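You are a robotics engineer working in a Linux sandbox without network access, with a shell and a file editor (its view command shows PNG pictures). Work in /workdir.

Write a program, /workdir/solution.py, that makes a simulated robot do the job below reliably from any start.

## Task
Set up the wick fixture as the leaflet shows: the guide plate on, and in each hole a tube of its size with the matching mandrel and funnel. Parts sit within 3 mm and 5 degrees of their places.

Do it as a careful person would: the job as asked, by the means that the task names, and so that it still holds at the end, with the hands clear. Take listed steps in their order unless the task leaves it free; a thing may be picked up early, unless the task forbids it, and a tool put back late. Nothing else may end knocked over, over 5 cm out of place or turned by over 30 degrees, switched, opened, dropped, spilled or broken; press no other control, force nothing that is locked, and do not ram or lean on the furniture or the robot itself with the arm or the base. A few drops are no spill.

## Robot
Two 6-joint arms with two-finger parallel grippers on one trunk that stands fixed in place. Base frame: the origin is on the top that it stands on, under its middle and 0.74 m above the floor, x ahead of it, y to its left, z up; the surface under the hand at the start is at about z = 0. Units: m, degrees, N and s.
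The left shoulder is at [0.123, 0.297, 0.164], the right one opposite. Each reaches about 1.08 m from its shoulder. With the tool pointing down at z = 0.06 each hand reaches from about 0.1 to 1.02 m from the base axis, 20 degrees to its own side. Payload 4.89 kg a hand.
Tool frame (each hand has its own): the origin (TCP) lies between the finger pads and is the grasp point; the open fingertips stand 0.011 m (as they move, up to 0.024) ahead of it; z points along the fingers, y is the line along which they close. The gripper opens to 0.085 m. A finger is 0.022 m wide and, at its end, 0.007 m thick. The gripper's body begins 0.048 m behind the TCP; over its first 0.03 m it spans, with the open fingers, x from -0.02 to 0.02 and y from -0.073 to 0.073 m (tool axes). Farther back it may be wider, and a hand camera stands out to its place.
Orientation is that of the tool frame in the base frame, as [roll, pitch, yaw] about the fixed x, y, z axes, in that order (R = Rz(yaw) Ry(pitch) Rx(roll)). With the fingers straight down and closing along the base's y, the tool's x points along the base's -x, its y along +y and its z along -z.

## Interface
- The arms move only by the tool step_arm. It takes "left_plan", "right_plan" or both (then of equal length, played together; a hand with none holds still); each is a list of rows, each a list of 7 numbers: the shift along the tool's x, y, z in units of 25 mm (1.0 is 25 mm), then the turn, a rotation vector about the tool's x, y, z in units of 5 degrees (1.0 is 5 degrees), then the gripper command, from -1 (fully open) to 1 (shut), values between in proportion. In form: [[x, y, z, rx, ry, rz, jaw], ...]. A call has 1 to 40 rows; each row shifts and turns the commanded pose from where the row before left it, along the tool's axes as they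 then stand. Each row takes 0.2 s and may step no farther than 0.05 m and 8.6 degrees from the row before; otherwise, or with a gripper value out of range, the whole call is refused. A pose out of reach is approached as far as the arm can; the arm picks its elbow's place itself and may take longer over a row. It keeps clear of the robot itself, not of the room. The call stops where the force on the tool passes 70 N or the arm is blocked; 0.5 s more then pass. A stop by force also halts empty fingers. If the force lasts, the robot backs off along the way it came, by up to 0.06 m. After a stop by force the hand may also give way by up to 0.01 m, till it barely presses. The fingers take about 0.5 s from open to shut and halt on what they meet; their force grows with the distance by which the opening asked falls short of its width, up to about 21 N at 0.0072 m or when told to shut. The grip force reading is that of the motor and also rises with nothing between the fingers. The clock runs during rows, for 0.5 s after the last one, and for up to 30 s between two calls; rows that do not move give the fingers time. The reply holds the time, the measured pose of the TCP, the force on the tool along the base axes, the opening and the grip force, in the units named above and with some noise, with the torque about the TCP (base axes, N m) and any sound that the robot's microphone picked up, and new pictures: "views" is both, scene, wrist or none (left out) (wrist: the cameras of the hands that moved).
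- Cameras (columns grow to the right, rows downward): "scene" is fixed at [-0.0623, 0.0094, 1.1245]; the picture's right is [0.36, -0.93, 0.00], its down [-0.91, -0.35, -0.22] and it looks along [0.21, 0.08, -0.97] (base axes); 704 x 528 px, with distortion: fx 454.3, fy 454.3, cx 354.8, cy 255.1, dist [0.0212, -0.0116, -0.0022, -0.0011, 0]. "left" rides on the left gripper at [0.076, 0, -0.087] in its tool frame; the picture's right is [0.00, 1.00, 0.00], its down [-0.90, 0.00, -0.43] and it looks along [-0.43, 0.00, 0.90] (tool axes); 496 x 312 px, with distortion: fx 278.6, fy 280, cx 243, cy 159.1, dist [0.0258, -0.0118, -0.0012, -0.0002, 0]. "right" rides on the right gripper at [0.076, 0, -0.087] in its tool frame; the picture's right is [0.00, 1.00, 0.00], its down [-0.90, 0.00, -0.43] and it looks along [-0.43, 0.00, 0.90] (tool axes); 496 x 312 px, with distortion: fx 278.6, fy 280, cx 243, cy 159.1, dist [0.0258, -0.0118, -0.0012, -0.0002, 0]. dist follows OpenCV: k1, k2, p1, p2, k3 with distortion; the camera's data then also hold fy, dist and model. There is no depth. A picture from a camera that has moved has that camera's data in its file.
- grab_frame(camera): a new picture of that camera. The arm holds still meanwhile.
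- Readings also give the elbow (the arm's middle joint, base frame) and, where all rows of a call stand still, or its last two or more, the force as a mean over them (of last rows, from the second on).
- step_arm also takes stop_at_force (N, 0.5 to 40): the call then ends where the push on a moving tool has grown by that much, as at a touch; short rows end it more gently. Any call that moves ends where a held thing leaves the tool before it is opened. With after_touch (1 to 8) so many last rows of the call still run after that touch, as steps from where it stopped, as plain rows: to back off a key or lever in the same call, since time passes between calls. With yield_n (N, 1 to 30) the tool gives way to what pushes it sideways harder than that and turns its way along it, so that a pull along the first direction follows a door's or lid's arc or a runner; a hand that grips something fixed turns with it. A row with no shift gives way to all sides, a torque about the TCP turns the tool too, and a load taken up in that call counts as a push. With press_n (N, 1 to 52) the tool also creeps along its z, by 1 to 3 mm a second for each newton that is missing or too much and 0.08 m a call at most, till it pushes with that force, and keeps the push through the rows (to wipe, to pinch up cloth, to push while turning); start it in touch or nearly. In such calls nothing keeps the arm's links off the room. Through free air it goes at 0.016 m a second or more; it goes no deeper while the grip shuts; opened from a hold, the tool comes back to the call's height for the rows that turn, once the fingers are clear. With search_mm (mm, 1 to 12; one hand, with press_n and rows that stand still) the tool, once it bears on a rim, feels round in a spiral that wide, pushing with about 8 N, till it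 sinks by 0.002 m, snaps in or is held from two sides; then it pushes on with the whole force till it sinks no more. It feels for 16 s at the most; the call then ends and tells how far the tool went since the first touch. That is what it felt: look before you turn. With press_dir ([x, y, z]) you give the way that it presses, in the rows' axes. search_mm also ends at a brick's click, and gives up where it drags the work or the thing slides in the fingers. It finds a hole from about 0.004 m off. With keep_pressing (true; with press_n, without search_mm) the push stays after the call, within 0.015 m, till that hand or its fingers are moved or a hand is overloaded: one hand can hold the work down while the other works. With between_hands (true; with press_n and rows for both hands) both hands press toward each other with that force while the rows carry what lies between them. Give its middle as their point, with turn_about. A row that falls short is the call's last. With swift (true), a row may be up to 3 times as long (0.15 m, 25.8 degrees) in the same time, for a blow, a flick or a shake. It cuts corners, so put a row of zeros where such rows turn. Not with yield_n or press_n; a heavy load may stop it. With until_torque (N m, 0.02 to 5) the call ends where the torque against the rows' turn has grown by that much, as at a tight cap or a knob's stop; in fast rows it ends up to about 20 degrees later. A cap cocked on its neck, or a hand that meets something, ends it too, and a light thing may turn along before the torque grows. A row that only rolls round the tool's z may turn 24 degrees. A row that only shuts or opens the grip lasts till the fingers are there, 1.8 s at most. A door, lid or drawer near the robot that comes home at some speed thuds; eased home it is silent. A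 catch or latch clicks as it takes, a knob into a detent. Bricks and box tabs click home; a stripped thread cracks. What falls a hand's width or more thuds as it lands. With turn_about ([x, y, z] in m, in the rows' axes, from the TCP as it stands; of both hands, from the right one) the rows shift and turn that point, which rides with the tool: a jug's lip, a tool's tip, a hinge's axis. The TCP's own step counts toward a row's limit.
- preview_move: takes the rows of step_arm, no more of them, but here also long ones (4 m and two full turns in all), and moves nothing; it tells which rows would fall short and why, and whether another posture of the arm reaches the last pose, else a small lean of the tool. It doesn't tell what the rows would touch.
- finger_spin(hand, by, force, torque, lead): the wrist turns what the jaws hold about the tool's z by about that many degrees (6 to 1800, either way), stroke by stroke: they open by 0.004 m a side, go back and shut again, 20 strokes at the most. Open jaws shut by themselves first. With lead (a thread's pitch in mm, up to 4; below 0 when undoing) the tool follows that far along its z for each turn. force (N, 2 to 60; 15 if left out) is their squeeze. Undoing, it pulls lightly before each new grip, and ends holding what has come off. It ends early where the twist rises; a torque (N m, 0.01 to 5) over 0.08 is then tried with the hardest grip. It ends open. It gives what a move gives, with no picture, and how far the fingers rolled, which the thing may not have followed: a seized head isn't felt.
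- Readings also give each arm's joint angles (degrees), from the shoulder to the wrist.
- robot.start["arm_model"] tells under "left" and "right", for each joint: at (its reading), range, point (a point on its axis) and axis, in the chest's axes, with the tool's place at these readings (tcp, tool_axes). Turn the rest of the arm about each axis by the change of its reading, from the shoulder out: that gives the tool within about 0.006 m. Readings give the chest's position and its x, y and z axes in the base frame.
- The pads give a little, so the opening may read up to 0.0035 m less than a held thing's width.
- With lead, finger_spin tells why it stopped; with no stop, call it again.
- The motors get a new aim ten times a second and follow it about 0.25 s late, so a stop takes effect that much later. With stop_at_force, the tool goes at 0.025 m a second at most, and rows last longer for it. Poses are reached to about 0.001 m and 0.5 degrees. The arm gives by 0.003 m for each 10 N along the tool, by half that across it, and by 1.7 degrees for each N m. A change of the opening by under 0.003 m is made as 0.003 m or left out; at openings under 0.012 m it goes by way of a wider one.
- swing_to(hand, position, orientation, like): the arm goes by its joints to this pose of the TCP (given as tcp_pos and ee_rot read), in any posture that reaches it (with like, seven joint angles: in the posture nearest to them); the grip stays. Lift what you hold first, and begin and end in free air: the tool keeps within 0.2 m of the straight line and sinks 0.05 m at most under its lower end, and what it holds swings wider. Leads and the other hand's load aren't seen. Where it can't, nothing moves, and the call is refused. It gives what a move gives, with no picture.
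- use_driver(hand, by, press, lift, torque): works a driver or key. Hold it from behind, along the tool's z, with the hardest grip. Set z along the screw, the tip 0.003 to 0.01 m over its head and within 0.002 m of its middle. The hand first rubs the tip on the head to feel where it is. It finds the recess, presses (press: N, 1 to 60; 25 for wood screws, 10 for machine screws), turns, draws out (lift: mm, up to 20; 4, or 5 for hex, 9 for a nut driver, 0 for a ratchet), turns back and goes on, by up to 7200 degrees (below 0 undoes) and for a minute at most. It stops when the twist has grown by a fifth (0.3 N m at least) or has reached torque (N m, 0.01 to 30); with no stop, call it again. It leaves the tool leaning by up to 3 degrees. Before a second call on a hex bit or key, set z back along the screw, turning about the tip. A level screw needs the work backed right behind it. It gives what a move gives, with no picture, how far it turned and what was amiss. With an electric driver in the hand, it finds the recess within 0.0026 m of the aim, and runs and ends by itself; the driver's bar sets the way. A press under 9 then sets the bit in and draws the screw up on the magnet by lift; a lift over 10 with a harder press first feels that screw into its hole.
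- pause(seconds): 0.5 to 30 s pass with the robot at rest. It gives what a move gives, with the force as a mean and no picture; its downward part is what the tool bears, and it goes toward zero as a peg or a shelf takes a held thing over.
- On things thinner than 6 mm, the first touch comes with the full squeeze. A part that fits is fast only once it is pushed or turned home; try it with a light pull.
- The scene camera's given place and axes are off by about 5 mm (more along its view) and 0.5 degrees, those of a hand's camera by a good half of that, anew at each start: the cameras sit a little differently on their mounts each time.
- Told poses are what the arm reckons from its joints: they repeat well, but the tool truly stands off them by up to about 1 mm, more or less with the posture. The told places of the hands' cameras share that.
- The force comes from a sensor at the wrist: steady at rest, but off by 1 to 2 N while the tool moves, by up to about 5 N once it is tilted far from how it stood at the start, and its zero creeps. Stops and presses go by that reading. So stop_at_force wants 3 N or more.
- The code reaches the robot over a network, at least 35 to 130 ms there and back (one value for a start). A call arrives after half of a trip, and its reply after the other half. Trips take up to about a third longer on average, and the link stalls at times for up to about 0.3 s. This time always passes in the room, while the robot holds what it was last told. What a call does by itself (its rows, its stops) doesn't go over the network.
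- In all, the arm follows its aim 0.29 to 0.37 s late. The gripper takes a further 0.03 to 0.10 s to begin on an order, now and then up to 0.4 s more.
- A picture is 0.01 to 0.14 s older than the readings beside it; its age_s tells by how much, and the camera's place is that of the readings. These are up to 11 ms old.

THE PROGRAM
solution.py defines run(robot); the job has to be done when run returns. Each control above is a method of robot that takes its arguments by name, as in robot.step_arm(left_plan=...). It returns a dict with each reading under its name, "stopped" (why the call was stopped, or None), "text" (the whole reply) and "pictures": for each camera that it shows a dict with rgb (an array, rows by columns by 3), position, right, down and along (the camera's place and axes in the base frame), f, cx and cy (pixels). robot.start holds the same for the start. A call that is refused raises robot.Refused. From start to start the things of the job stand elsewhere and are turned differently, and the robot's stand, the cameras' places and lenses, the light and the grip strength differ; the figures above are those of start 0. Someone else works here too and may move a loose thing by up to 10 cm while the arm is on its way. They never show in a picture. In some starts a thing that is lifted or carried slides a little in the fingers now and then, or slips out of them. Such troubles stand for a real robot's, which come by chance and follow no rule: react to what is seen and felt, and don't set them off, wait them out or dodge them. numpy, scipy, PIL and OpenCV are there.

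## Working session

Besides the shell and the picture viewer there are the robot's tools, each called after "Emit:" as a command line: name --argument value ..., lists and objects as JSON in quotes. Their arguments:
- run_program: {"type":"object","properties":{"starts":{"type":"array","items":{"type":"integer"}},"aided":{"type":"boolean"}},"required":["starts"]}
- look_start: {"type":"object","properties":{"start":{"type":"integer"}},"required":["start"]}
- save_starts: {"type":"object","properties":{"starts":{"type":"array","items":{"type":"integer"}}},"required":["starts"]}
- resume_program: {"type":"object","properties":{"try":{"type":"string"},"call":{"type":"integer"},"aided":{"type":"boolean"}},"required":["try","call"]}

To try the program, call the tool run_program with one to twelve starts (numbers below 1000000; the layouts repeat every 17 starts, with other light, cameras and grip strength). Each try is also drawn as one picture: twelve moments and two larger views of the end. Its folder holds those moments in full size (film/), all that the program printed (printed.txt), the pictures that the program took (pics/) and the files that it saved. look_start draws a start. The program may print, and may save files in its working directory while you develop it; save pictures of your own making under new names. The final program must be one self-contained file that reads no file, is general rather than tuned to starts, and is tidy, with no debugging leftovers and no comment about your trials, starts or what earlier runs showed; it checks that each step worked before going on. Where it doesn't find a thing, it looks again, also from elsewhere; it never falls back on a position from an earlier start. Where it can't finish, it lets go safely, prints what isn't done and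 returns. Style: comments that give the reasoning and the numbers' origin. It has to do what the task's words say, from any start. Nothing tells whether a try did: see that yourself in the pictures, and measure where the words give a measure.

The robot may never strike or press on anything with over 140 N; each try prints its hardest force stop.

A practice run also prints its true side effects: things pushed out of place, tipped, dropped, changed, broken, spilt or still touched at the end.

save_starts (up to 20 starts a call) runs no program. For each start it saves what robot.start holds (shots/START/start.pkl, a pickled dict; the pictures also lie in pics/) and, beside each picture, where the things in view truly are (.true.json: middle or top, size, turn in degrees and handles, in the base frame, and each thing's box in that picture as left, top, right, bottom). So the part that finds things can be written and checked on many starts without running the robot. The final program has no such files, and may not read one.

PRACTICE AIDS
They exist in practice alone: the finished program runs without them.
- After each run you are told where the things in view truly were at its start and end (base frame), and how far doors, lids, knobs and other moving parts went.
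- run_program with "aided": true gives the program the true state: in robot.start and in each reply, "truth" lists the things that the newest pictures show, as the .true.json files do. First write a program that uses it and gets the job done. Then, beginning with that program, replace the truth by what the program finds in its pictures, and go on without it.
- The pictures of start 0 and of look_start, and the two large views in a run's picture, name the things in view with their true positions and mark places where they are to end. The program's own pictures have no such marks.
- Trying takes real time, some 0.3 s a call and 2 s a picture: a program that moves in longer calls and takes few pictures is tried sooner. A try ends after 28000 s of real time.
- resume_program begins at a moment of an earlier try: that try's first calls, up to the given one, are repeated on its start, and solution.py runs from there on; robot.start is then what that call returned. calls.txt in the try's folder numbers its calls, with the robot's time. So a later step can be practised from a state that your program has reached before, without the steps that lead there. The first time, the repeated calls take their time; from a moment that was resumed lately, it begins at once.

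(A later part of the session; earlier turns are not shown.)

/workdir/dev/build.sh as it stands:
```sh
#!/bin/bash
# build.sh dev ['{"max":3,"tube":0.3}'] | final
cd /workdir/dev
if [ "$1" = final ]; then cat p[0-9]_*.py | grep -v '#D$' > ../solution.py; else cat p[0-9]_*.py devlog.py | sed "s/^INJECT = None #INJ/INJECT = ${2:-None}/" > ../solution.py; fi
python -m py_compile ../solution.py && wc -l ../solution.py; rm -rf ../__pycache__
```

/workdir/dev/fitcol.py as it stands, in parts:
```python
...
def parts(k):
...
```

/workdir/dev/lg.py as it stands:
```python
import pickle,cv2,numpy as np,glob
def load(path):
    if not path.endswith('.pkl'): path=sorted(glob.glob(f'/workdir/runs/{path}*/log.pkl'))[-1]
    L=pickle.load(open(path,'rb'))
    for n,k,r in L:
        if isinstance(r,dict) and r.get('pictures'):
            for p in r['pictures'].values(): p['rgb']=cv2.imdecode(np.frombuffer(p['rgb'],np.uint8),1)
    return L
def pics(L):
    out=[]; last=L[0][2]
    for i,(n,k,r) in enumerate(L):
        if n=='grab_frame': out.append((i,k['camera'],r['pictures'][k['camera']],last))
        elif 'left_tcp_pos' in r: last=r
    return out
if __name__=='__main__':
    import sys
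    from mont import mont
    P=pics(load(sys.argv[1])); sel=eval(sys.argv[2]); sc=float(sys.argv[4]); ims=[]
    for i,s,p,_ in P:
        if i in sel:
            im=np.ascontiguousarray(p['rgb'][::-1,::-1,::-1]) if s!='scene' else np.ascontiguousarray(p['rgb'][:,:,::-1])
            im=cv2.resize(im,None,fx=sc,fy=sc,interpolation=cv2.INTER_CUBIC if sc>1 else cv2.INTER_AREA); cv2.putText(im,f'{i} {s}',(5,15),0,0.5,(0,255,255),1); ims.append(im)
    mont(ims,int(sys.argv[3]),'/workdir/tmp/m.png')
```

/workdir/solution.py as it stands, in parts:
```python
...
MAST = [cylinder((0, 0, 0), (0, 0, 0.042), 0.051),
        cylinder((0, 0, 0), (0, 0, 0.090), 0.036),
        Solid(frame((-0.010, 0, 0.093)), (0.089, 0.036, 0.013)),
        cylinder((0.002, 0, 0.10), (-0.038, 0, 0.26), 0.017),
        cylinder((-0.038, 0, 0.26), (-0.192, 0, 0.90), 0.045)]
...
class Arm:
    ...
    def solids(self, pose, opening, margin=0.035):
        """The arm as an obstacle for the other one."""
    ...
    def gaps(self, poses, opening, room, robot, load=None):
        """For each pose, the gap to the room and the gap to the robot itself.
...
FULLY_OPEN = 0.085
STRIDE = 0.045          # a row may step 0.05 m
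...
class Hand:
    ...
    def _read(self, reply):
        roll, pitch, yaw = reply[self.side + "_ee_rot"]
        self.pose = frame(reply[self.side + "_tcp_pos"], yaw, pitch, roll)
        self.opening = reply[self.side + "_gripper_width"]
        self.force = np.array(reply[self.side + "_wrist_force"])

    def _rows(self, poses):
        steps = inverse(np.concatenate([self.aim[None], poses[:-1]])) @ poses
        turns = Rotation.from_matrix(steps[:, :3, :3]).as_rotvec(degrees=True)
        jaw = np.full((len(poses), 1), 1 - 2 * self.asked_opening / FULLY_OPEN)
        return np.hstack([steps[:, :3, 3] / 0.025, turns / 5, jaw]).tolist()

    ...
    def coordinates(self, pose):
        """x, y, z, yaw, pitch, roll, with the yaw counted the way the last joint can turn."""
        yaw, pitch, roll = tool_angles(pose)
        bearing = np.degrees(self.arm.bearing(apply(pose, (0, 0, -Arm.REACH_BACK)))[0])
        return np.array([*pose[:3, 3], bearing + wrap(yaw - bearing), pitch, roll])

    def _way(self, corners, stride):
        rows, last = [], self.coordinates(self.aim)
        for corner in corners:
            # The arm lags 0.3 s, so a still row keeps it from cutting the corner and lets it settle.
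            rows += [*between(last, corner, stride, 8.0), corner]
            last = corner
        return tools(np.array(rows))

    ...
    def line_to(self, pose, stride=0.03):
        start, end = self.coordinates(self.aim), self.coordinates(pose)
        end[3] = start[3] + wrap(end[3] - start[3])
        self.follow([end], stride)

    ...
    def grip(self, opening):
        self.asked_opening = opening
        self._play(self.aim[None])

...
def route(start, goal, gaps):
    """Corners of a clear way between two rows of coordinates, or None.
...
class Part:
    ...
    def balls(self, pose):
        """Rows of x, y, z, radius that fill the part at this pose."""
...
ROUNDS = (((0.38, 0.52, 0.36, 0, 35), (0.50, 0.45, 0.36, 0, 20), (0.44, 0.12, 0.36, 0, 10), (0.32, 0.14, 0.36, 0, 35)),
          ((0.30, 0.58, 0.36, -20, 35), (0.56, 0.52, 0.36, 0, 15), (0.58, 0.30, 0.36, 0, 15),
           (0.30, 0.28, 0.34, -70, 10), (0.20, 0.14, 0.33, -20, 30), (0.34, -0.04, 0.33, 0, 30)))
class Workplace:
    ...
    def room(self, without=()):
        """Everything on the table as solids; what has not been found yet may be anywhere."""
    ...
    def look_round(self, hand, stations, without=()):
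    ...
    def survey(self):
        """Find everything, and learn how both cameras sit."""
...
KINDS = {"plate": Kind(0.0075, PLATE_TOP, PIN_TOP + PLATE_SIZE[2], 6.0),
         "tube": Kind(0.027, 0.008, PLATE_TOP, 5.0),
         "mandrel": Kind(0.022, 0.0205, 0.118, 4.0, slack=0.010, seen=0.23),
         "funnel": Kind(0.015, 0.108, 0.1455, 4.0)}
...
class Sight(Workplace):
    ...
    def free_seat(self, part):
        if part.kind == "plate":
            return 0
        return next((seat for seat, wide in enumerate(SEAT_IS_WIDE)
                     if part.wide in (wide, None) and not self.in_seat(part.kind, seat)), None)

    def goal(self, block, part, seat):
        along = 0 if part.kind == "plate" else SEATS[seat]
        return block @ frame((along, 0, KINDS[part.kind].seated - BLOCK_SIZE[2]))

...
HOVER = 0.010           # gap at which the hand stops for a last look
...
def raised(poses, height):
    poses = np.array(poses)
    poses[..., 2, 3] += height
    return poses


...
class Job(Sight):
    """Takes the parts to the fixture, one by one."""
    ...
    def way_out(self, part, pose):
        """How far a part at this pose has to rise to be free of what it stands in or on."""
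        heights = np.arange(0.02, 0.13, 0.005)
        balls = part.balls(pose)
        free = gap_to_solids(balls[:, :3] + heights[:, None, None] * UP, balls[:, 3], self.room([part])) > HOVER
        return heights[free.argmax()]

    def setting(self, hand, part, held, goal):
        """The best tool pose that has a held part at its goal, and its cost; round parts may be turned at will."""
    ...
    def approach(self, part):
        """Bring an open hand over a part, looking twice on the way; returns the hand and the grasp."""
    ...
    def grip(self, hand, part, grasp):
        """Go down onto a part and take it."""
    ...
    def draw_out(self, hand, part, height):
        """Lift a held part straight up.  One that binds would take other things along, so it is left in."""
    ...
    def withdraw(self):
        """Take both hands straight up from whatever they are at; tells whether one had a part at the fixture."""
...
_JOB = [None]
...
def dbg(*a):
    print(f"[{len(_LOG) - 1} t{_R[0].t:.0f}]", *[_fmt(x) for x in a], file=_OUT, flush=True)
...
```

```bash
cd /workdir/dev; for s in 29 30 31 32; do echo == $s; grep -n "examined\|fallen\|SETBACK\|ends\|INJECT" ../runs/022_start$s/debug.txt | cut -c1-330 | head -24; done
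```

```text
== 29
83:[226 t282] INJECT 7
84:[226 t282] SETBACK narrow mandrel INJECTED: the held thing left the tool T[thin [-1.2,-43.7,-0.5] tilt 1 yaw -90.0]
86:[237 t307] examined narrow mandrel [287.1,-101.2,35.0][90.2,-0.2,0.1] 0.2362 0.1349 3 T[thin [-68.8,113.5,92.5] tilt 91 yaw 92.0]
87:[246 t321] examined narrow mandrel [348.8,-427.7,5.0][90.2,-0.0,-0.0] 0.004181 0.05337 3 T[thin [-1.2,-43.7,-0.5] tilt 1 yaw -90.0]
88:[274 t343]    fallen [(0.53, '[748.5,97.8,29.2][-49.0,78.0,-180.0]'), (0.42, '[679.4,380.8,1.7][57.0,60.0,0.0]'), (0.42, '[682.1,388.3,1.8][52.0,66.0,0.0]'), (0.4, '[670.0,368.0,1.7][55.0,60.0,0.0]'), (0.4, '[292.6,-219.7,3.3][0.0,90.0,-2.5]'), (0.28, '[431.5,-218.6,3.3][0.0,90.0,-176.5]')]
89:[296 t401]    ends [0.02, 0.02]
90:[296 t401]    ends [-0.03, 0.01]
91:[296 t401] examined narrow mandrel [689.5,420.7,3.3][65.1,90.0,-179.9] 90 0.2008 3 T[thin [307.1,579.1,-1.7] tilt 91 yaw 92.0]
92:[305 t420]    ends [-0.01, -0.02]
93:[305 t420]    ends [0.01, 0.01]
94:[305 t420] examined narrow mandrel [644.9,326.5,3.3][-117.5,90.0,179.6] 90.01 0.2048 3 T[thin [317.4,597.1,-1.7] tilt 91 yaw 92.0]
95:[343 t454]    fallen [(0.4, '[292.2,-214.1,3.3][0.0,90.0,-1.0]'), (0.29, '[446.6,-226.9,3.3][0.0,90.0,-169.0]'), (0.28, '[445.2,-226.0,3.3][0.0,90.0,-169.0]'), (0.15, '[150.5,627.5,1.7][-9.0,60.0,-0.0]'), (0.13, '[529.0,130.8,3.3][0.0,90.0,-6.5]'), (0.1, '[274.5,613.9,53.9][-5.0,66.0,180.0]')]
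96:[352 t497]    ends [0.06, 0.05]
97:[352 t497]    ends [0.03, -0.01]
98:[352 t497] examined narrow mandrel [289.1,-217.7,3.4][2.4,90.0,0.2] 89.99 0.4458 3 T[thin [-4.4,-0.2,-1.6] tilt 91 yaw 92.0]
142:[453 t641] INJECT 4
143:[453 t641] SETBACK wide mandrel INJECTED: the held thing left the tool T[thick [0.8,2.2,0.5] tilt 4 yaw -91.0]
145:[464 t660] examined wide mandrel [286.7,-15.1,30.9][90.2,-0.0,-0.1] 0.09126 0.08567 3 T[thin [-4.4,42.9,10.4] tilt 0 yaw -90.0]
146:[473 t671] examined wide mandrel [348.8,-292.8,5.0][90.2,0.0,-0.0] 0.007678 0.8312 3 T[thick [0.8,2.2,0.5] tilt 4 yaw -91.0]
178:[545 t758] INJECT 6
179:[545 t758] SETBACK wide funnel INJECTED: the held thing left the tool T[wide [-28.8,-4.0,0.0] tilt 0 yaw -167.0]
181:[556 t778] examined wide funnel [286.5,-12.2,118.3][90.2,-0.1,-0.0] 0.08343 0.02158 3 T[wide [-3.5,135.8,10.3] tilt 0 yaw 81.0]
182:[565 t790] examined wide funnel [157.5,-35.1,-0.0][-0.2,-0.0,0.0] 0.0001787 0.1331 3 T[wide [-28.5,-1.1,-0.0] tilt 0 yaw -167.0]
183:[602 t828] examined wide funnel [184.6,-34.0,-0.0][-0.0,0.0,-0.0] 0.002479 0.783 3 T[wide [-1.4,-0.0,-0.0] tilt 0 yaw -167.0]
== 30
31:[107 t113] INJECT 2
32:[107 t113] SETBACK narrow tube INJECTED: the held thing left the tool T[wide [1.4,-45.9,-0.0] tilt 2 yaw -92.0]
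34:[118 t136] examined narrow tube [343.6,46.7,12.0][90.2,0.3,0.1] 0.3134 0.05698 3 T[wide [-56.4,-282.0,7.0] tilt 2 yaw -92.0]
35:[127 t148] examined narrow tube [401.4,283.1,5.0][90.1,-0.0,0.0] 0.006632 0.08422 3 T[wide [1.4,-45.9,-0.0] tilt 2 yaw -92.0]
36:[153 t169]    fallen [(0.6, '[348.6,282.2,5.0][0.0,90.0,-118.0]'), (0.6, '[349.1,284.1,5.0][0.0,90.0,-119.5]'), (0.39, '[170.5,408.8,59.3][-51.0,60.0,180.0]'), (0.24, '[186.3,419.6,59.3][-42.0,60.0,180.0]'), (0.24, '[186.2,419.5,59.3][-42.0,60.0,180.0]'), (0.15, '[170.4,426.5,59.3][-43.5,60.0,180.0]')]
37:[164 t209]    ends [0.43, 0.24]
38:[164 t209]    ends [0.44, 0.3]
39:[164 t209] examined narrow tube [349.4,282.9,5.1][119.0,90.0,-0.0] 89.96 0.7217 3 T[narrow [0.7,1.1,0.2] tilt 90 yaw -151.0]
40:[164 t209] SETBACK narrow tube no hand can take the narrow tube where it is T[narrow [0.7,1.1,0.2] tilt 90 yaw -151.0]
41:[174 t229]    ends [0.42, 0.23]
42:[174 t229]    ends [0.43, 0.32]
43:[174 t229] examined narrow tube [349.5,282.7,5.1][119.0,89.9,0.0] 89.91 0.7181 3 T[narrow [0.9,0.9,0.1] tilt 90 yaw -151.0]
44:[174 t229] SETBACK narrow tube no hand can take the narrow tube where it is T[narrow [0.9,0.9,0.1] tilt 90 yaw -151.0]
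45:[183 t247]    ends [0.46, 0.27]
46:[183 t247]    ends [0.47, 0.32]
47:[183 t247] examined narrow tube [349.5,282.9,5.1][119.0,89.9,-0.0] 89.91 0.7336 3 T[narrow [0.9,1.0,0.2] tilt 90 yaw -151.0]
48:[183 t247] SETBACK narrow tube no hand can take the narrow tube where it is T[narrow [0.9,1.0,0.2] tilt 90 yaw -151.0]
49:[192 t266]    ends [0.42, 0.27]
50:[192 t266]    ends [0.43, 0.33]
51:[192 t266] examined narrow tube [349.2,283.0,5.2][-60.9,90.0,-179.8] 90 0.7187 3 T[narrow [0.6,1.1,0.2] tilt 90 yaw -151.0]
52:[192 t266] SETBACK narrow tube no hand can take the narrow tube where it is T[narrow [0.6,1.1,0.2] tilt 90 yaw -151.0]
53:[201 t284]    ends [0.45, 0.25]
54:[201 t284]    ends [0.47, 0.31]
55:[201 t284] examined narrow tube [349.4,282.9,5.2][-61.1,90.0,179.9] 90.01 0.7309 3 T[narrow [0.8,1.0,0.2] tilt 90 yaw -151.0]
== 31
19:[84 t84] SETBACK plate stopped in row 1 (left hand): the held thing left the tool; the commanded pose is now the measured one T[guide [1.1,-0.8,0.1] tilt 0 yaw -121.0]
20:[96 t99] examined plate [195.8,424.2,10.1][58.5,0.0,0.0] 0.02091 0.7372 3 T[guide [-0.2,1.2,0.1] tilt 0 yaw -121.0]
54:[166 t208] INJECT 5
55:[166 t208] SETBACK wide tube INJECTED: the held thing left the tool T[wide [0.0,-43.4,0.0] tilt 0 yaw -90.0]
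57:[177 t232] examined wide tube [287.9,5.2,23.8][89.9,0.1,-0.3] 0.3248 0.1172 3 T[narrow [-2.4,-41.7,15.8] tilt 0 yaw -135.0]
58:[186 t248] examined wide tube [350.0,328.6,5.0][89.7,-0.0,0.0] 0.009408 0.09115 3 T[wide [0.0,-43.4,0.0] tilt 0 yaw -90.0]
59:[214 t271]    fallen [(0.56, '[438.4,26.1,6.0][0.0,90.0,-104.0]'), (0.54, '[436.8,16.6,28.7][-78.0,78.0,-180.0]'), (0.53, '[439.2,16.3,28.7][-76.5,78.0,-180.0]'), (0.45, '[424.4,40.2,60.2][-83.0,60.0,180.0]'), (0.44, '[441.3,7.7,28.7][-77.0,78.0,180.0]'), (0.08, '[156.8,338.0,50.2][-98.5,66.0,180.0]')]
60:[225 t313]    ends [0.31, 0.44]
61:[225 t313]    ends [0.26, 0.44]
62:[225 t313] examined wide tube [412.5,133.0,6.3][103.3,89.9,180.0] 90.11 0.7192 3 T[wide [0.1,0.4,0.2] tilt 90 yaw 13.0]
63:[225 t313] SETBACK wide tube no hand can take the wide tube where it is T[wide [0.1,0.4,0.2] tilt 90 yaw 13.0]
64:[234 t330]    ends [0.43, 0.31]
65:[234 t330]    ends [0.43, 0.29]
66:[234 t330] examined wide tube [412.8,132.8,6.4][103.1,89.8,-180.0] 90.22 0.7198 3 T[wide [0.2,0.2,0.2] tilt 90 yaw 13.0]
67:[234 t330] SETBACK wide tube no hand can take the wide tube where it is T[wide [0.2,0.2,0.2] tilt 90 yaw 13.0]
68:[243 t347]    ends [0.46, 0.3]
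69:[243 t347]    ends [0.44, 0.26]
70:[243 t347] examined wide tube [412.3,133.0,6.3][103.3,89.9,180.0] 90.09 0.7236 3 T[wide [0.1,0.5,0.2] tilt 90 yaw 13.0]
71:[243 t347] SETBACK wide tube no hand can take the wide tube where it is T[wide [0.1,0.5,0.2] tilt 90 yaw 13.0]
72:[252 t365]    ends [0.46, 0.31]
73:[252 t365]    ends [0.46, 0.28]
74:[252 t365] examined wide tube [412.3,133.0,6.5][103.4,89.8,-180.0] 90.25 0.7326 3 T[wide [-0.0,0.5,0.2] tilt 90 yaw 13.0]
75:[252 t365] SETBACK wide tube no hand can take the wide tube where it is T[wide [-0.0,0.5,0.2] tilt 90 yaw 13.0]
76:[261 t382]    ends [0.44, 0.29]
== 32
61:[180 t246] INJECT 3
62:[180 t246] SETBACK wide tube INJECTED: the held thing left the tool T[narrow [-0.2,-44.6,0.0] tilt 0 yaw -90.0]
64:[191 t270] examined wide tube [288.0,37.8,19.4][89.8,-0.2,0.2] 0.2306 0.09098 3 T[narrow [-1.8,89.7,11.4] tilt 0 yaw -135.0]
65:[200 t289] examined wide tube [349.8,272.4,5.0][89.8,0.0,-0.0] 0.00683 0.07535 3 T[narrow [-0.2,-44.6,0.0] tilt 0 yaw -90.0]
66:[226 t312]    fallen [(0.61, '[386.2,43.0,6.0][0.0,90.0,-128.5]'), (0.61, '[386.2,43.0,6.0][0.0,90.0,-128.5]'), (0.46, '[391.8,36.2,17.5][-51.5,84.0,-180.0]'), (0.44, '[394.9,35.4,17.5][-50.5,84.0,180.0]'), (0.44, '[380.7,51.1,6.0][0.0,90.0,-128.0]'), (0.42, '[380.1,53.0,6.0][0.0,90.0,-128.5]')]
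67:[237 t353]    ends [0.2, 0.56]
68:[237 t353]    ends [0.24, 0.55]
69:[237 t353] examined wide tube [318.5,129.6,6.1][-50.7,89.9,0.2] 89.95 0.7689 3 T[wide [0.2,-0.1,0.1] tilt 90 yaw 39.0]
89:[280 t412] INJECT 5
90:[280 t412] SETBACK narrow tube INJECTED: the held thing left the tool T[wide [60.1,280.4,-3.0] tilt 0 yaw 53.0]
92:[293 t435] examined narrow tube [292.2,-8.9,15.2][89.8,0.2,0.3] 0.3439 0.1421 3 T[narrow [-12.5,-11.7,-6.8] tilt 90 yaw 178.0]
93:[305 t454] examined narrow tube [350.1,317.4,5.0][89.8,-0.0,-0.0] 0.0007431 0.0542 3 T[wide [60.1,280.4,-3.0] tilt 0 yaw 53.0]
94:[331 t478]    fallen [(0.15, '[560.6,300.3,59.3][174.5,60.0,-180.0]'), (0.08, '[228.9,20.0,5.0][0.0,90.0,-57.0]'), (0.08, '[182.7,44.1,16.5][-150.5,84.0,-180.0]'), (0.07, '[283.6,-11.5,49.3][-49.0,66.0,180.0]'), (0.06, '[74.5,175.0,16.5][-151.0,84.0,-180.0]'), (0.05, '[303.6,-159.0,2.9][45.0,72.0,0.0]')]
95:[342 t521]    ends [0.17, 0.06]
96:[342 t521]    ends [0.06, 0.06]
97:[342 t521] examined narrow tube [552.8,298.7,5.0][166.9,90.0,-180.0] 90.01 0.1486 3 T[wide [316.4,249.3,-58.0] tilt 0 yaw 53.0]
98:[380 t559]    fallen [(0.27, '[691.7,-711.2,2.6][153.5,60.0,0.0]'), (0.13, '[662.5,-616.0,2.6][99.0,60.0,-0.0]'), (0.05, '[427.3,271.7,2.7][171.5,66.0,-0.0]'), (0.05, '[429.5,279.5,2.7][176.0,66.0,-0.0]'), (0.02, '[200.3,60.6,5.0][0.0,90.0,-24.5]'), (-0.11, '[500.2,-727.0,16.5][-167.0,84.0,180.0]')]
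99:[389 t604]    ends [0.16, 0.1]
100:[389 t604]    ends [0.17, 0.06]
101:[389 t604] examined narrow tube [683.1,-708.3,-2.2][144.6,51.3,-0.0] 51.28 0.1565 3 T[wide [358.1,-585.5,-30.8] tilt 0 yaw -90.0]
102:[389 t604] SETBACK narrow tube the narrow tube is not to be found T[wide [60.1,280.4,-3.0] tilt 0 yaw 53.0]
103:[400 t623] examined narrow tube [350.1,317.4,5.0][89.8,-0.0,-0.0] 0.0007431 0.06619 3 T[wide [60.1,280.4,-3.0] tilt 0 yaw 53.0]
104:[428 t648]    fallen [(0.07, '[43.8,204.2,59.3][-171.5,60.0,-180.0]'), (0.05, '[76.5,153.8,27.8][-147.5,78.0,180.0]'), (0.04, '[283.3,-12.2,49.3][-47.5,66.0,-180.0]'), (0.03, '[303.7,-158.1,2.6][45.0,60.0,-0.0]'), (0.02, '[303.3,-156.5,2.6][49.0,60.0,0.0]'), (0.01, '[180.1,123.0,38.7][-152.5,72.0,180.0]')]
105:[469 t710]    fallen [(0.28, '[709.5,-722.9,38.7][-22.0,72.0,180.0]'), (0.05, '[426.7,273.7,2.7][172.5,66.0,0.0]'), (0.04, '[427.1,286.4,2.7][174.0,66.0,0.0]'), (0.03, '[267.6,-25.1,16.5][-49.0,84.0,180.0]'), (0.02, '[320.8,303.6,5.0][0.0,90.0,-161.0]'), (-0.04, '[645.5,285.0,59.3][-99.0,60.0,-180.0]')]
```

View /workdir/runs/022_start31/film.png

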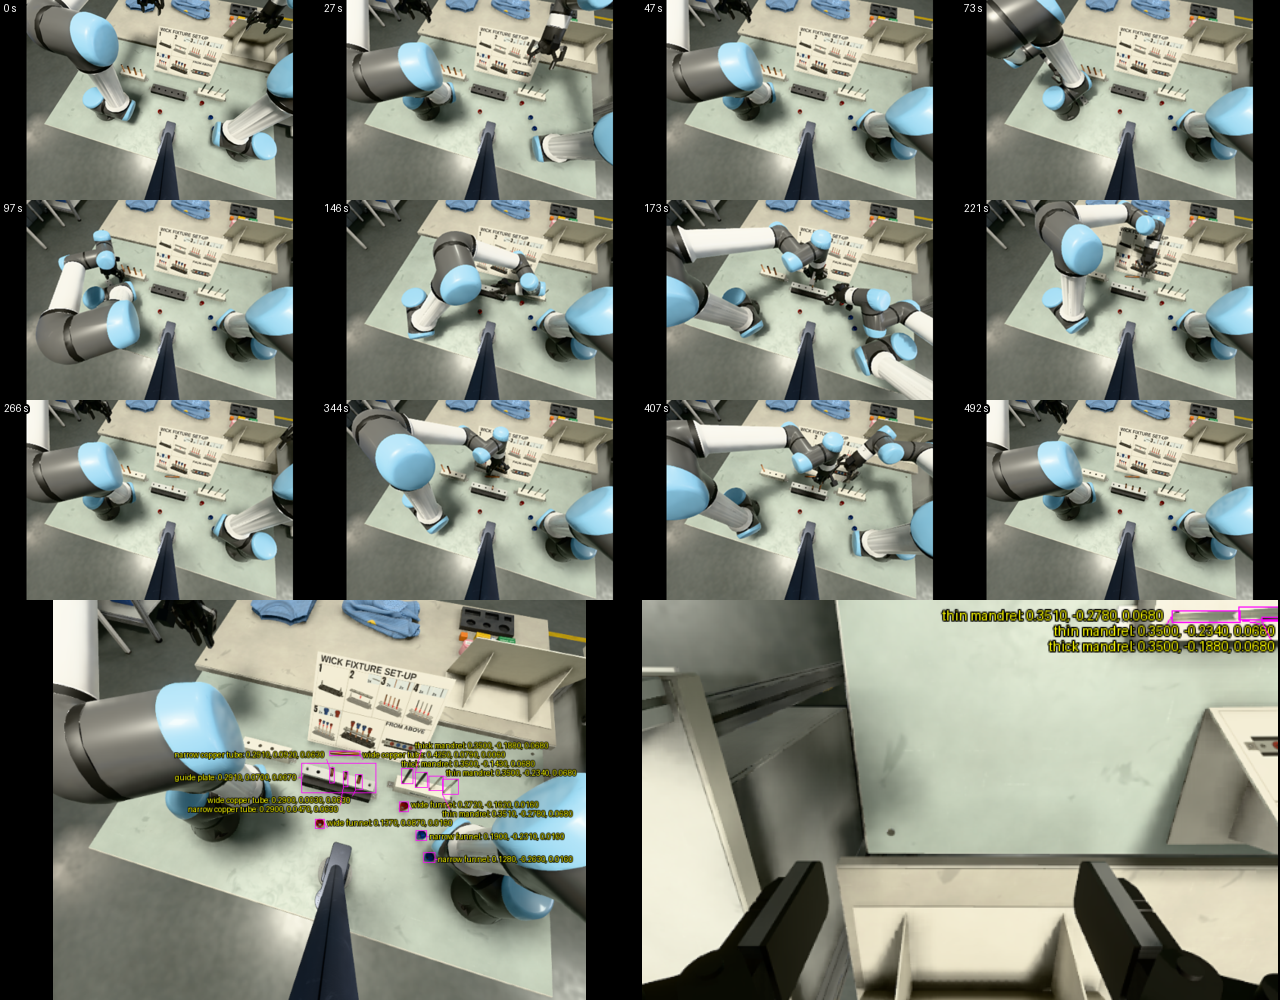

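```bash
cd /workdir/dev; python - <<'EOF'
import lg
L=lg.load('022_start29')
for i in (352,len(L)-1,450):
    for n,k,r in L[:i+1][::-1]:
        if r.get('truth') and any('mandrel' in t['name'] for t in r['truth']):
            print(i,[(t['name'],t['centre'],t['tilt'],t['yaw']) for t in r['truth'] if 'mandrel' in t['name']]); break
print([(i,k['camera']) for i,(n,k,r) in enumerate(L) if n=='grab_frame' and 340<i<400])
EOF
sed -n 98,115p ../runs/022_start29/debug.txt | cut -c1-250; python lg.py 022_start29 "range(344,364)" 3 1.2
```

```text
352 [('thick mandrel', [0.35, -0.292, 0.068], 0, -90.0), ('thin mandrel', [0.35, -0.384, 0.068], 1, -90.0), ('thin mandrel', [0.356, -0.215, 0.005], 91, 92.0), ('thick mandrel', [0.35, -0.337, 0.068], 0, -90.0)]
696 [('thick mandrel', [0.29, -0.011, 0.082], 1, -106.0), ('thin mandrel', [0.29, -0.058, 0.083], 1, -90.0), ('thin mandrel', [0.289, -0.102, 0.083], 0, 74.0), ('thick mandrel', [0.289, -0.147, 0.083], 0, -90.0)]
450 [('thick mandrel', [0.35, -0.293, 0.068], 0, -90.0), ('thin mandrel', [0.291, -0.058, 0.083], 0, -90.0), ('thin mandrel', [0.289, -0.102, 0.083], 0, 74.0), ('thick mandrel', [0.289, -0.148, 0.083], 0, -90.0)]
[(343, 'right'), (346, 'right'), (349, 'right'), (352, 'right'), (356, 'right'), (359, 'right'), (363, 'right'), (369, 'left'), (372, 'left'), (373, 'right'), (378, 'left'), (379, 'right'), (385, 'right'), (388, 'right'), (392, 'right'), (398, 'left')]
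[352 t497] examined narrow mandrel [289.1,-217.7,3.4][2.4,90.0,0.2] 89.99 0.4458 3 T[thin [-4.4,-0.2,-1.6] tilt 91 yaw 92.0]
[352 t497] plan narrow mandrel right 11.96 [0.4055,-0.2131,0.0274] [2.2855,25.0,-0.0]
[356 t504]   located narrow mandrel [290.8,-217.1,3.4][1.6,90.0,0.2] 0.7438 T[thin [-2.7,-0.5,-1.6] tilt 91 yaw 92.0]
[356 t504] plan narrow mandrel right 10.57 [0.4072,-0.2142,0.0274] [1.4267,25.0,0.0]
[359 t506]   located narrow mandrel [290.6,-217.4,3.4][2.5,90.0,0.3] 0.8333 T[thin [-2.9,-0.0,-1.6] tilt 91 yaw 92.0]
[359 t506]   located narrow mandrel [290.7,-217.4,3.4][2.5,90.0,0.3] 0.8125 T[thin [-2.8,-0.0,-1.6] tilt 91 yaw 92.0]
[362 t511] gripped 0.0066 [0.2,1.0,0.3] [0.3563,0.0697,0.2998]
[363 t511]   closed T[thin [-2.8,0.0,-1.6] tilt 91 yaw 92.0]
[373 t531]   in hand [-2.6,0.7,-1.5][-0.4,0.8,0.1] 0.5635 0.5679 opening 0.0066 3 T[thin [0.1,0.3,0.9] tilt 1 yaw 73.0]
[373 t531]   seat [289.0,-102.2,20.6][90.2,-0.0,-0.0] 0.8827 [-0.0618,0.8263]
[373 t531]   error [4.3,1.8,-120.8][-0.0,-1.1,0.4]
[375 t539]   feel 0 -0.1356 [0.2335,0.8085] [-0.9,-1.0,-0.6] 0.0066
[379 t542] check narrow mandrel [0.0,-0.1,1.2][0.0,0.0,0.1] 0.4953 T[thin [0.2,-1.0,1.2] tilt 0 yaw 74.0]
[379 t542] plan mandrel right 1.75 [0.349,-0.3825,0.132] [-30.0,-0.0,-0.0]
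[385 t552]   located mandrel [348.8,-382.6,5.0][90.2,0.0,-0.0] 0.8014 T[thin [-1.2,1.4,-0.5] tilt 1 yaw -90.0]
[385 t552] plan mandrel right 1.721 [0.3454,-0.3826,0.134] [0.0,-15.0,0.0]
[388 t554]   located mandrel [348.9,-382.6,5.0][90.2,-0.0,-0.0] 0.8865 T[thin [-1.1,1.4,-0.5] tilt 1 yaw -90.0]
[388 t554]   located mandrel [348.9,-382.6,5.0][90.2,-0.0,-0.0] 0.8363 T[thin [-1.1,1.4,-0.5] tilt 1 yaw -90.0]
```

View /workdir/tmp/m.png

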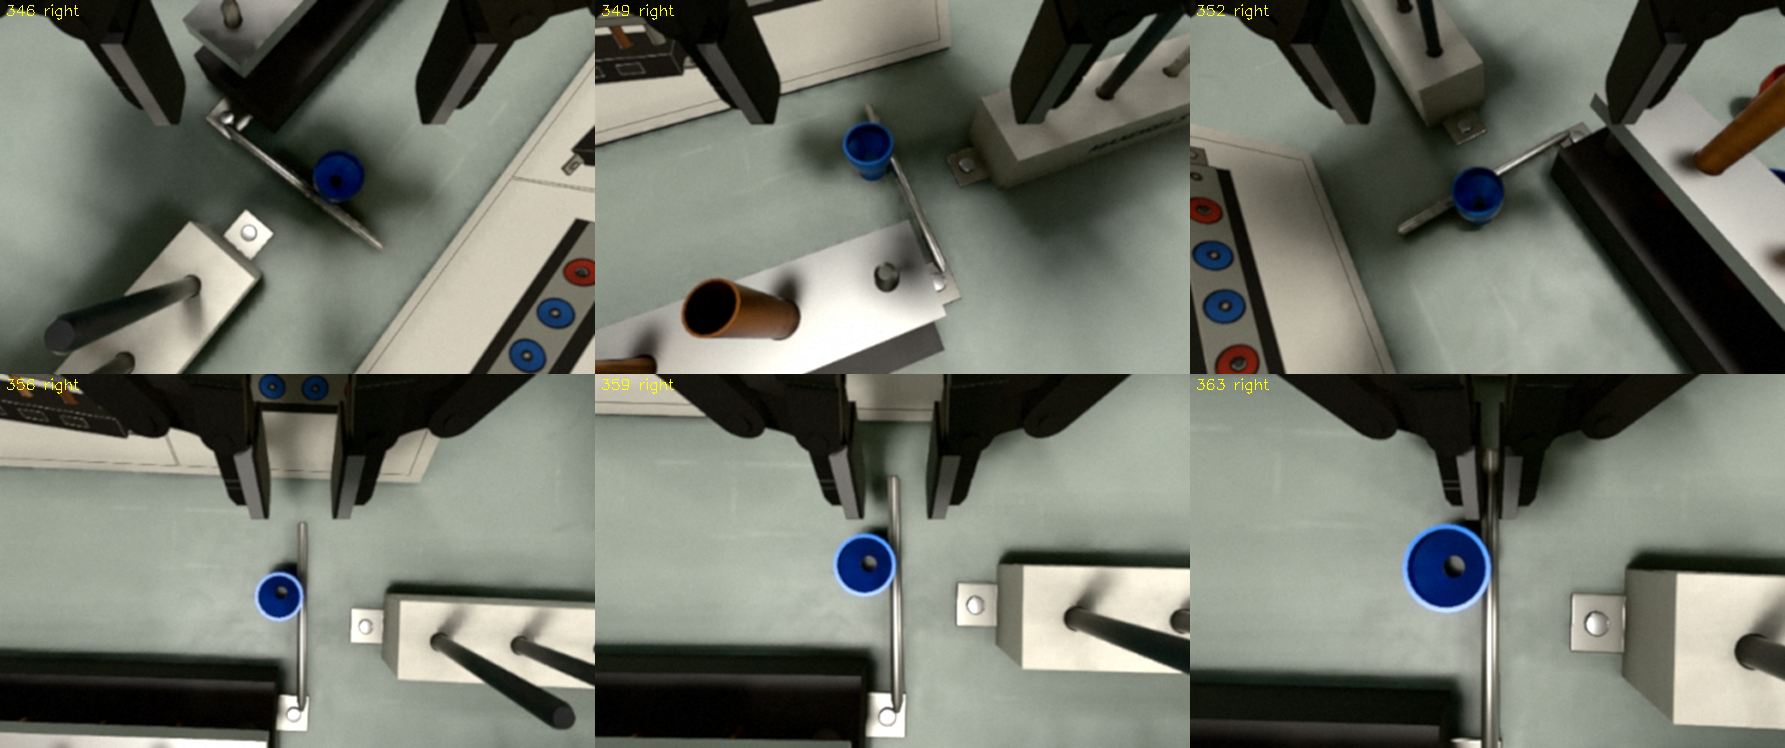

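```bash
cd /workdir/dev; cat slips.py | head -30; grep -h "SETBACK" ../runs/0{1[6-9],2}*/debug.txt | grep -v "INJECTED\|does not go home\|no hand can" | cut -c1-130; ls ../runs | awk -F_ '{print $1}' | uniq -c | tr '\n' ' '
```

```text
import pickle,glob,sys,numpy as np
for d in sys.argv[1:]:
  for f in sorted(glob.glob(f'/workdir/runs/{d}*/log.pkl')):
    L=pickle.load(open(f,'rb')); g={}
    for i,(n,k,r) in enumerate(L):
        if n!='step_arm' or 'refused' in r: continue
        s='left' if 'left_plan' in k else 'right'; shut=k[s+'_plan'][-1][6]>0.99
        if shut and s not in g: g[s]=(np.array(r[s+'_tcp_pos']),r['time_s'],r[s+'_gripper_width'])
        if not shut: g.pop(s,None)
        if r['stopped'] and 'left the tool' in r['stopped']:
            print(f.split('/')[-2],i,s,'w',g[s][2],'moved',np.round((np.array(r[s+'_tcp_pos'])-g[s][0])*1000),'dt',round(r['time_s']-g[s][1],1),r['stopped'][:18],r[s+'_gripper_width'],[x for x in r['text'].split('\n') if 'sound' in x or 'hear' in x or 'thud' in x])
[388 t539] SETBACK the wide funnel has moved [(0.0464, array([0.2151, 0.0127, 0.0658])), (0.0456, array([ 0.4399, -0.4993,  0.3604
[77 t76] SETBACK the guide plate has moved [(0.0544, array([0.4886, 0.275 , 0.0431])), (0.0853, array([ 0.4402, -0.5002,  0.3606])
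[262 t343] SETBACK the right arm was held up on its way [(0.0851, array([0.4393, 0.5004, 0.3599])), (0.0, array([ 0.2487, -0.2831,
[393 t524] SETBACK the right arm was held up on its way [(0.0852, array([0.4388, 0.4998, 0.3599])), (0.0, array([ 0.2075, -0.0289,
[296 t387] SETBACK wide mandrel stopped in row 5 (right hand): the held thing left the tool; the commanded pose is now the measure
[407 t533] SETBACK narrow funnel stopped in row 3 (right hand): the held thing left the tool; the commanded pose is now the measur
[377 t526] SETBACK narrow funnel the narrow funnel has moved T[narrow [1.1,-64.9,0.0] tilt 0 yaw 162.0]
[267 t334] SETBACK narrow mandrel the narrow mandrel does not look home T[thin [0.4,0.2,0.2] tilt 0 yaw -60.0]
[76 t77] SETBACK guide plate the left arm finds no clear way T[guide [0.1,0.2,0.0] tilt 0 yaw -122.0]
[101 t109] SETBACK guide plate stopped in row 6 (left hand): the held thing left the tool; the commanded pose is now the measured 
[165 t190] SETBACK guide plate stopped in row 5 (left hand): the held thing left the tool; the commanded pose is now the measured 
[1485 t4347] SETBACK narrow tube stopped in row 5 (left hand): the held thing left the tool; the commanded pose is now the measure
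[1503 t4369] SETBACK narrow tube the narrow tube has moved T[narrow [0.7,-0.4,2.5] tilt 90 yaw -118.0]
[234 t299] SETBACK narrow mandrel the narrow mandrel does not look home T[thin [-0.4,-1.0,-0.0] tilt 0 yaw -90.0]
[299 t378] SETBACK narrow mandrel the narrow mandrel does not stay still in the fingers T[thin [3.6,0.3,-0.6] tilt 2 yaw -90.0]
[322 t409] SETBACK narrow mandrel stopped in row 5 (right hand): the held thing left the tool; the commanded pose is now the measu
[75 t79] SETBACK plate the left arm finds no clear way T[guide [-0.1,0.3,0.0] tilt 0 yaw -122.0]
[219 t299] SETBACK narrow tube the narrow tube does not look home T[narrow [-1.0,0.0,0.1] tilt 2 yaw -45.0]
[80 t82] SETBACK plate the plate has slipped out T[guide [-1.0,-0.3,0.1] tilt 0 yaw -98.0]
[379 t522] SETBACK wide funnel the wide funnel has moved T[wide [34.1,41.4,-0.0] tilt 0 yaw -110.0]
[76 t84] SETBACK plate stopped in row 4 (left hand): the held thing left the tool; the commanded pose is now the measured one T[gu
[84 t84] SETBACK plate stopped in row 1 (left hand): the held thing left the tool; the commanded pose is now the measured one T[gu
[389 t604] SETBACK narrow tube the narrow tube is not to be found T[wide [60.1,280.4,-3.0] tilt 0 yaw 53.0]
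[478 t756] SETBACK narrow tube the narrow tube is not to be found T[wide [60.1,280.4,-3.0] tilt 0 yaw 53.0]
      1 002       1 003       1 004       1 005       1 006       1 007       1 008      12 009       1 010       1 011       1 012       6 013      12 014       2 015       8 016       4 017      12 018       1 019       1 020       6 021       4 022 
```

```bash
cd /workdir/dev; python slips.py 00 01 02 2>/dev/null | grep -v INJ | cut -c1-170
```

```text
(no output)
```

```bash
cd /workdir/dev; python slips.py 013 014 015 016 017 018 021 022 2>&1 | cut -c1-170 | tail -30; ls ../runs/014*/ | head; du -sh ../runs; df -h /workdir | tail -1
```

```text
016_start43 262 right w 0.0068 moved [-0.  0. 50.] dt 1.5 stopped in row 5 ( 0.0 []
016_start46 393 right w 0.0272 moved [ 48.   9. 166.] dt 4.3 stopped in row 8 ( 0.0 ['heard: thud']
017_start39 296 right w 0.0086 moved [ 1.  0. 55.] dt 1.5 stopped in row 5 ( 0.0 []
017_start39 407 right w 0.0274 moved [ -0.   0. 110.] dt 2.5 stopped in row 3 ( 0.0 []
018_start48 101 left w 0.036 moved [ 82. 111.  78.] dt 3.9 stopped in row 6 ( 0.0 []
018_start48 165 left w 0.036 moved [ 65. -76. 134.] dt 3.3 stopped in row 5 ( 0.0 []
018_start56 1485 left w 0.0099 moved [ -0.  -0. 192.] dt 2.9 stopped in row 5 ( 0.0 []
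018_start57 322 right w 0.0068 moved [-1.  0. 55.] dt 1.6 stopped in row 5 ( 0.0 []
021_start57 80 left w 0.036 moved [ 0. -0. 25.] dt 2.0 stopped in row 6 ( 0.0 []
021_start60 76 left w 0.036 moved [ 43. -83.  64.] dt 4.0 stopped in row 4 ( 0.0 []
022_start29 226 right w 0.0066 moved [-45. 243. 139.] dt 7.6 INJECTED: the held 0.0 []
022_start29 453 right w 0.009 moved [-26. 120. 163.] dt 6.3 INJECTED: the held 0.0 []
022_start29 545 right w 0.0273 moved [ 88.  17. 166.] dt 5.6 INJECTED: the held 0.0 []
022_start30 107 left w 0.0099 moved [ -30. -118.   88.] dt 6.0 INJECTED: the held 0.0 []
022_start31 84 left w 0.036 moved [ 5.  7. 28.] dt 3.2 stopped in row 1 ( 0.0 []
022_start31 166 left w 0.012 moved [ -60. -325.  147.] dt 6.5 INJECTED: the held 0.0 []
022_start32 180 left w 0.012 moved [ -60. -235.  117.] dt 6.8 INJECTED: the held 0.0 []
022_start32 280 left w 0.0104 moved [ -61. -325.  147.] dt 7.3 INJECTED: the held 0.0 []
../runs/014_start35/:
calls.txt
debug.txt
film
film.png
log.pkl
pics
printed.txt
solution.py

2.9G	../runs
/dev/vda        252G  4.3G   77G   6% /
```

```bash
cd /workdir/dev; cat > ex8.py <<'EOF'

# drop test: where do rods come to rest when they leave the fingers just after the lift?
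def _droptest(robot):
    job = Job(robot); job.survey(); _JOB[0] = job
    rng = np.random.default_rng(int(robot.start["pictures"]["scene"]["rgb"].sum()) % 9999)
    rods = [p for p in job.parts if p.is_rod]
    order = [rods[i] for pair in zip(rng.permutation(4), 4 + rng.permutation(4)) for i in pair]
    for part in order:
        try:
            hand, grasp = job.approach(part); job.grip(hand, part, grasp)
            job.draw_out(hand, part, job.way_out(part, part.pose) + 0.005)
            seat = job.free_seat(part); kind = KINDS[part.kind]
            pose, cost = job.setting(hand, part, part.held, job.goal(hand.block, part, seat))
            other = job.other(hand); room, rb = job.room([part]), MAST + other.arm.solids(other.pose, other.opening)
            way = route(hand.coordinates(hand.aim), hand.coordinates(raised(pose, kind.entry - kind.seated + 2 * HOVER)),
                        lambda poses: hand.arm.gaps(poses, hand.opening, room, rb, part.balls(part.held)))
            poses = hand._way(way, STRIDE); k = int(rng.integers(0, 5)); poses = poses[:k + 3]
            rows = hand._rows(poses)
            for r in rows[k:]: r[6] = 0.0
            hand._read(robot.step_arm(**{hand.side + "_plan": rows})); hand.aim = poses[-1].copy(); hand.asked_opening = FULLY_OPEN / 2
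            dbg("DROP", part.kind, part.wide, k, part.pose, hand.pose)
            job.parts.remove(part)
            hand.line_to(raised(hand.aim, 0.06)); hand.grip(FULLY_OPEN)
            for h in job.hands: job.look_round(h, ROUNDS[0])
            dbg("LOOKED")
        except job.troubles as t:
            dbg("SETBACK", t); job.withdraw()
_real_run = _droptest
EOF
./build.sh dev; cat ex8.py >> ../solution.py
```

```text
1832 ../solution.py
```

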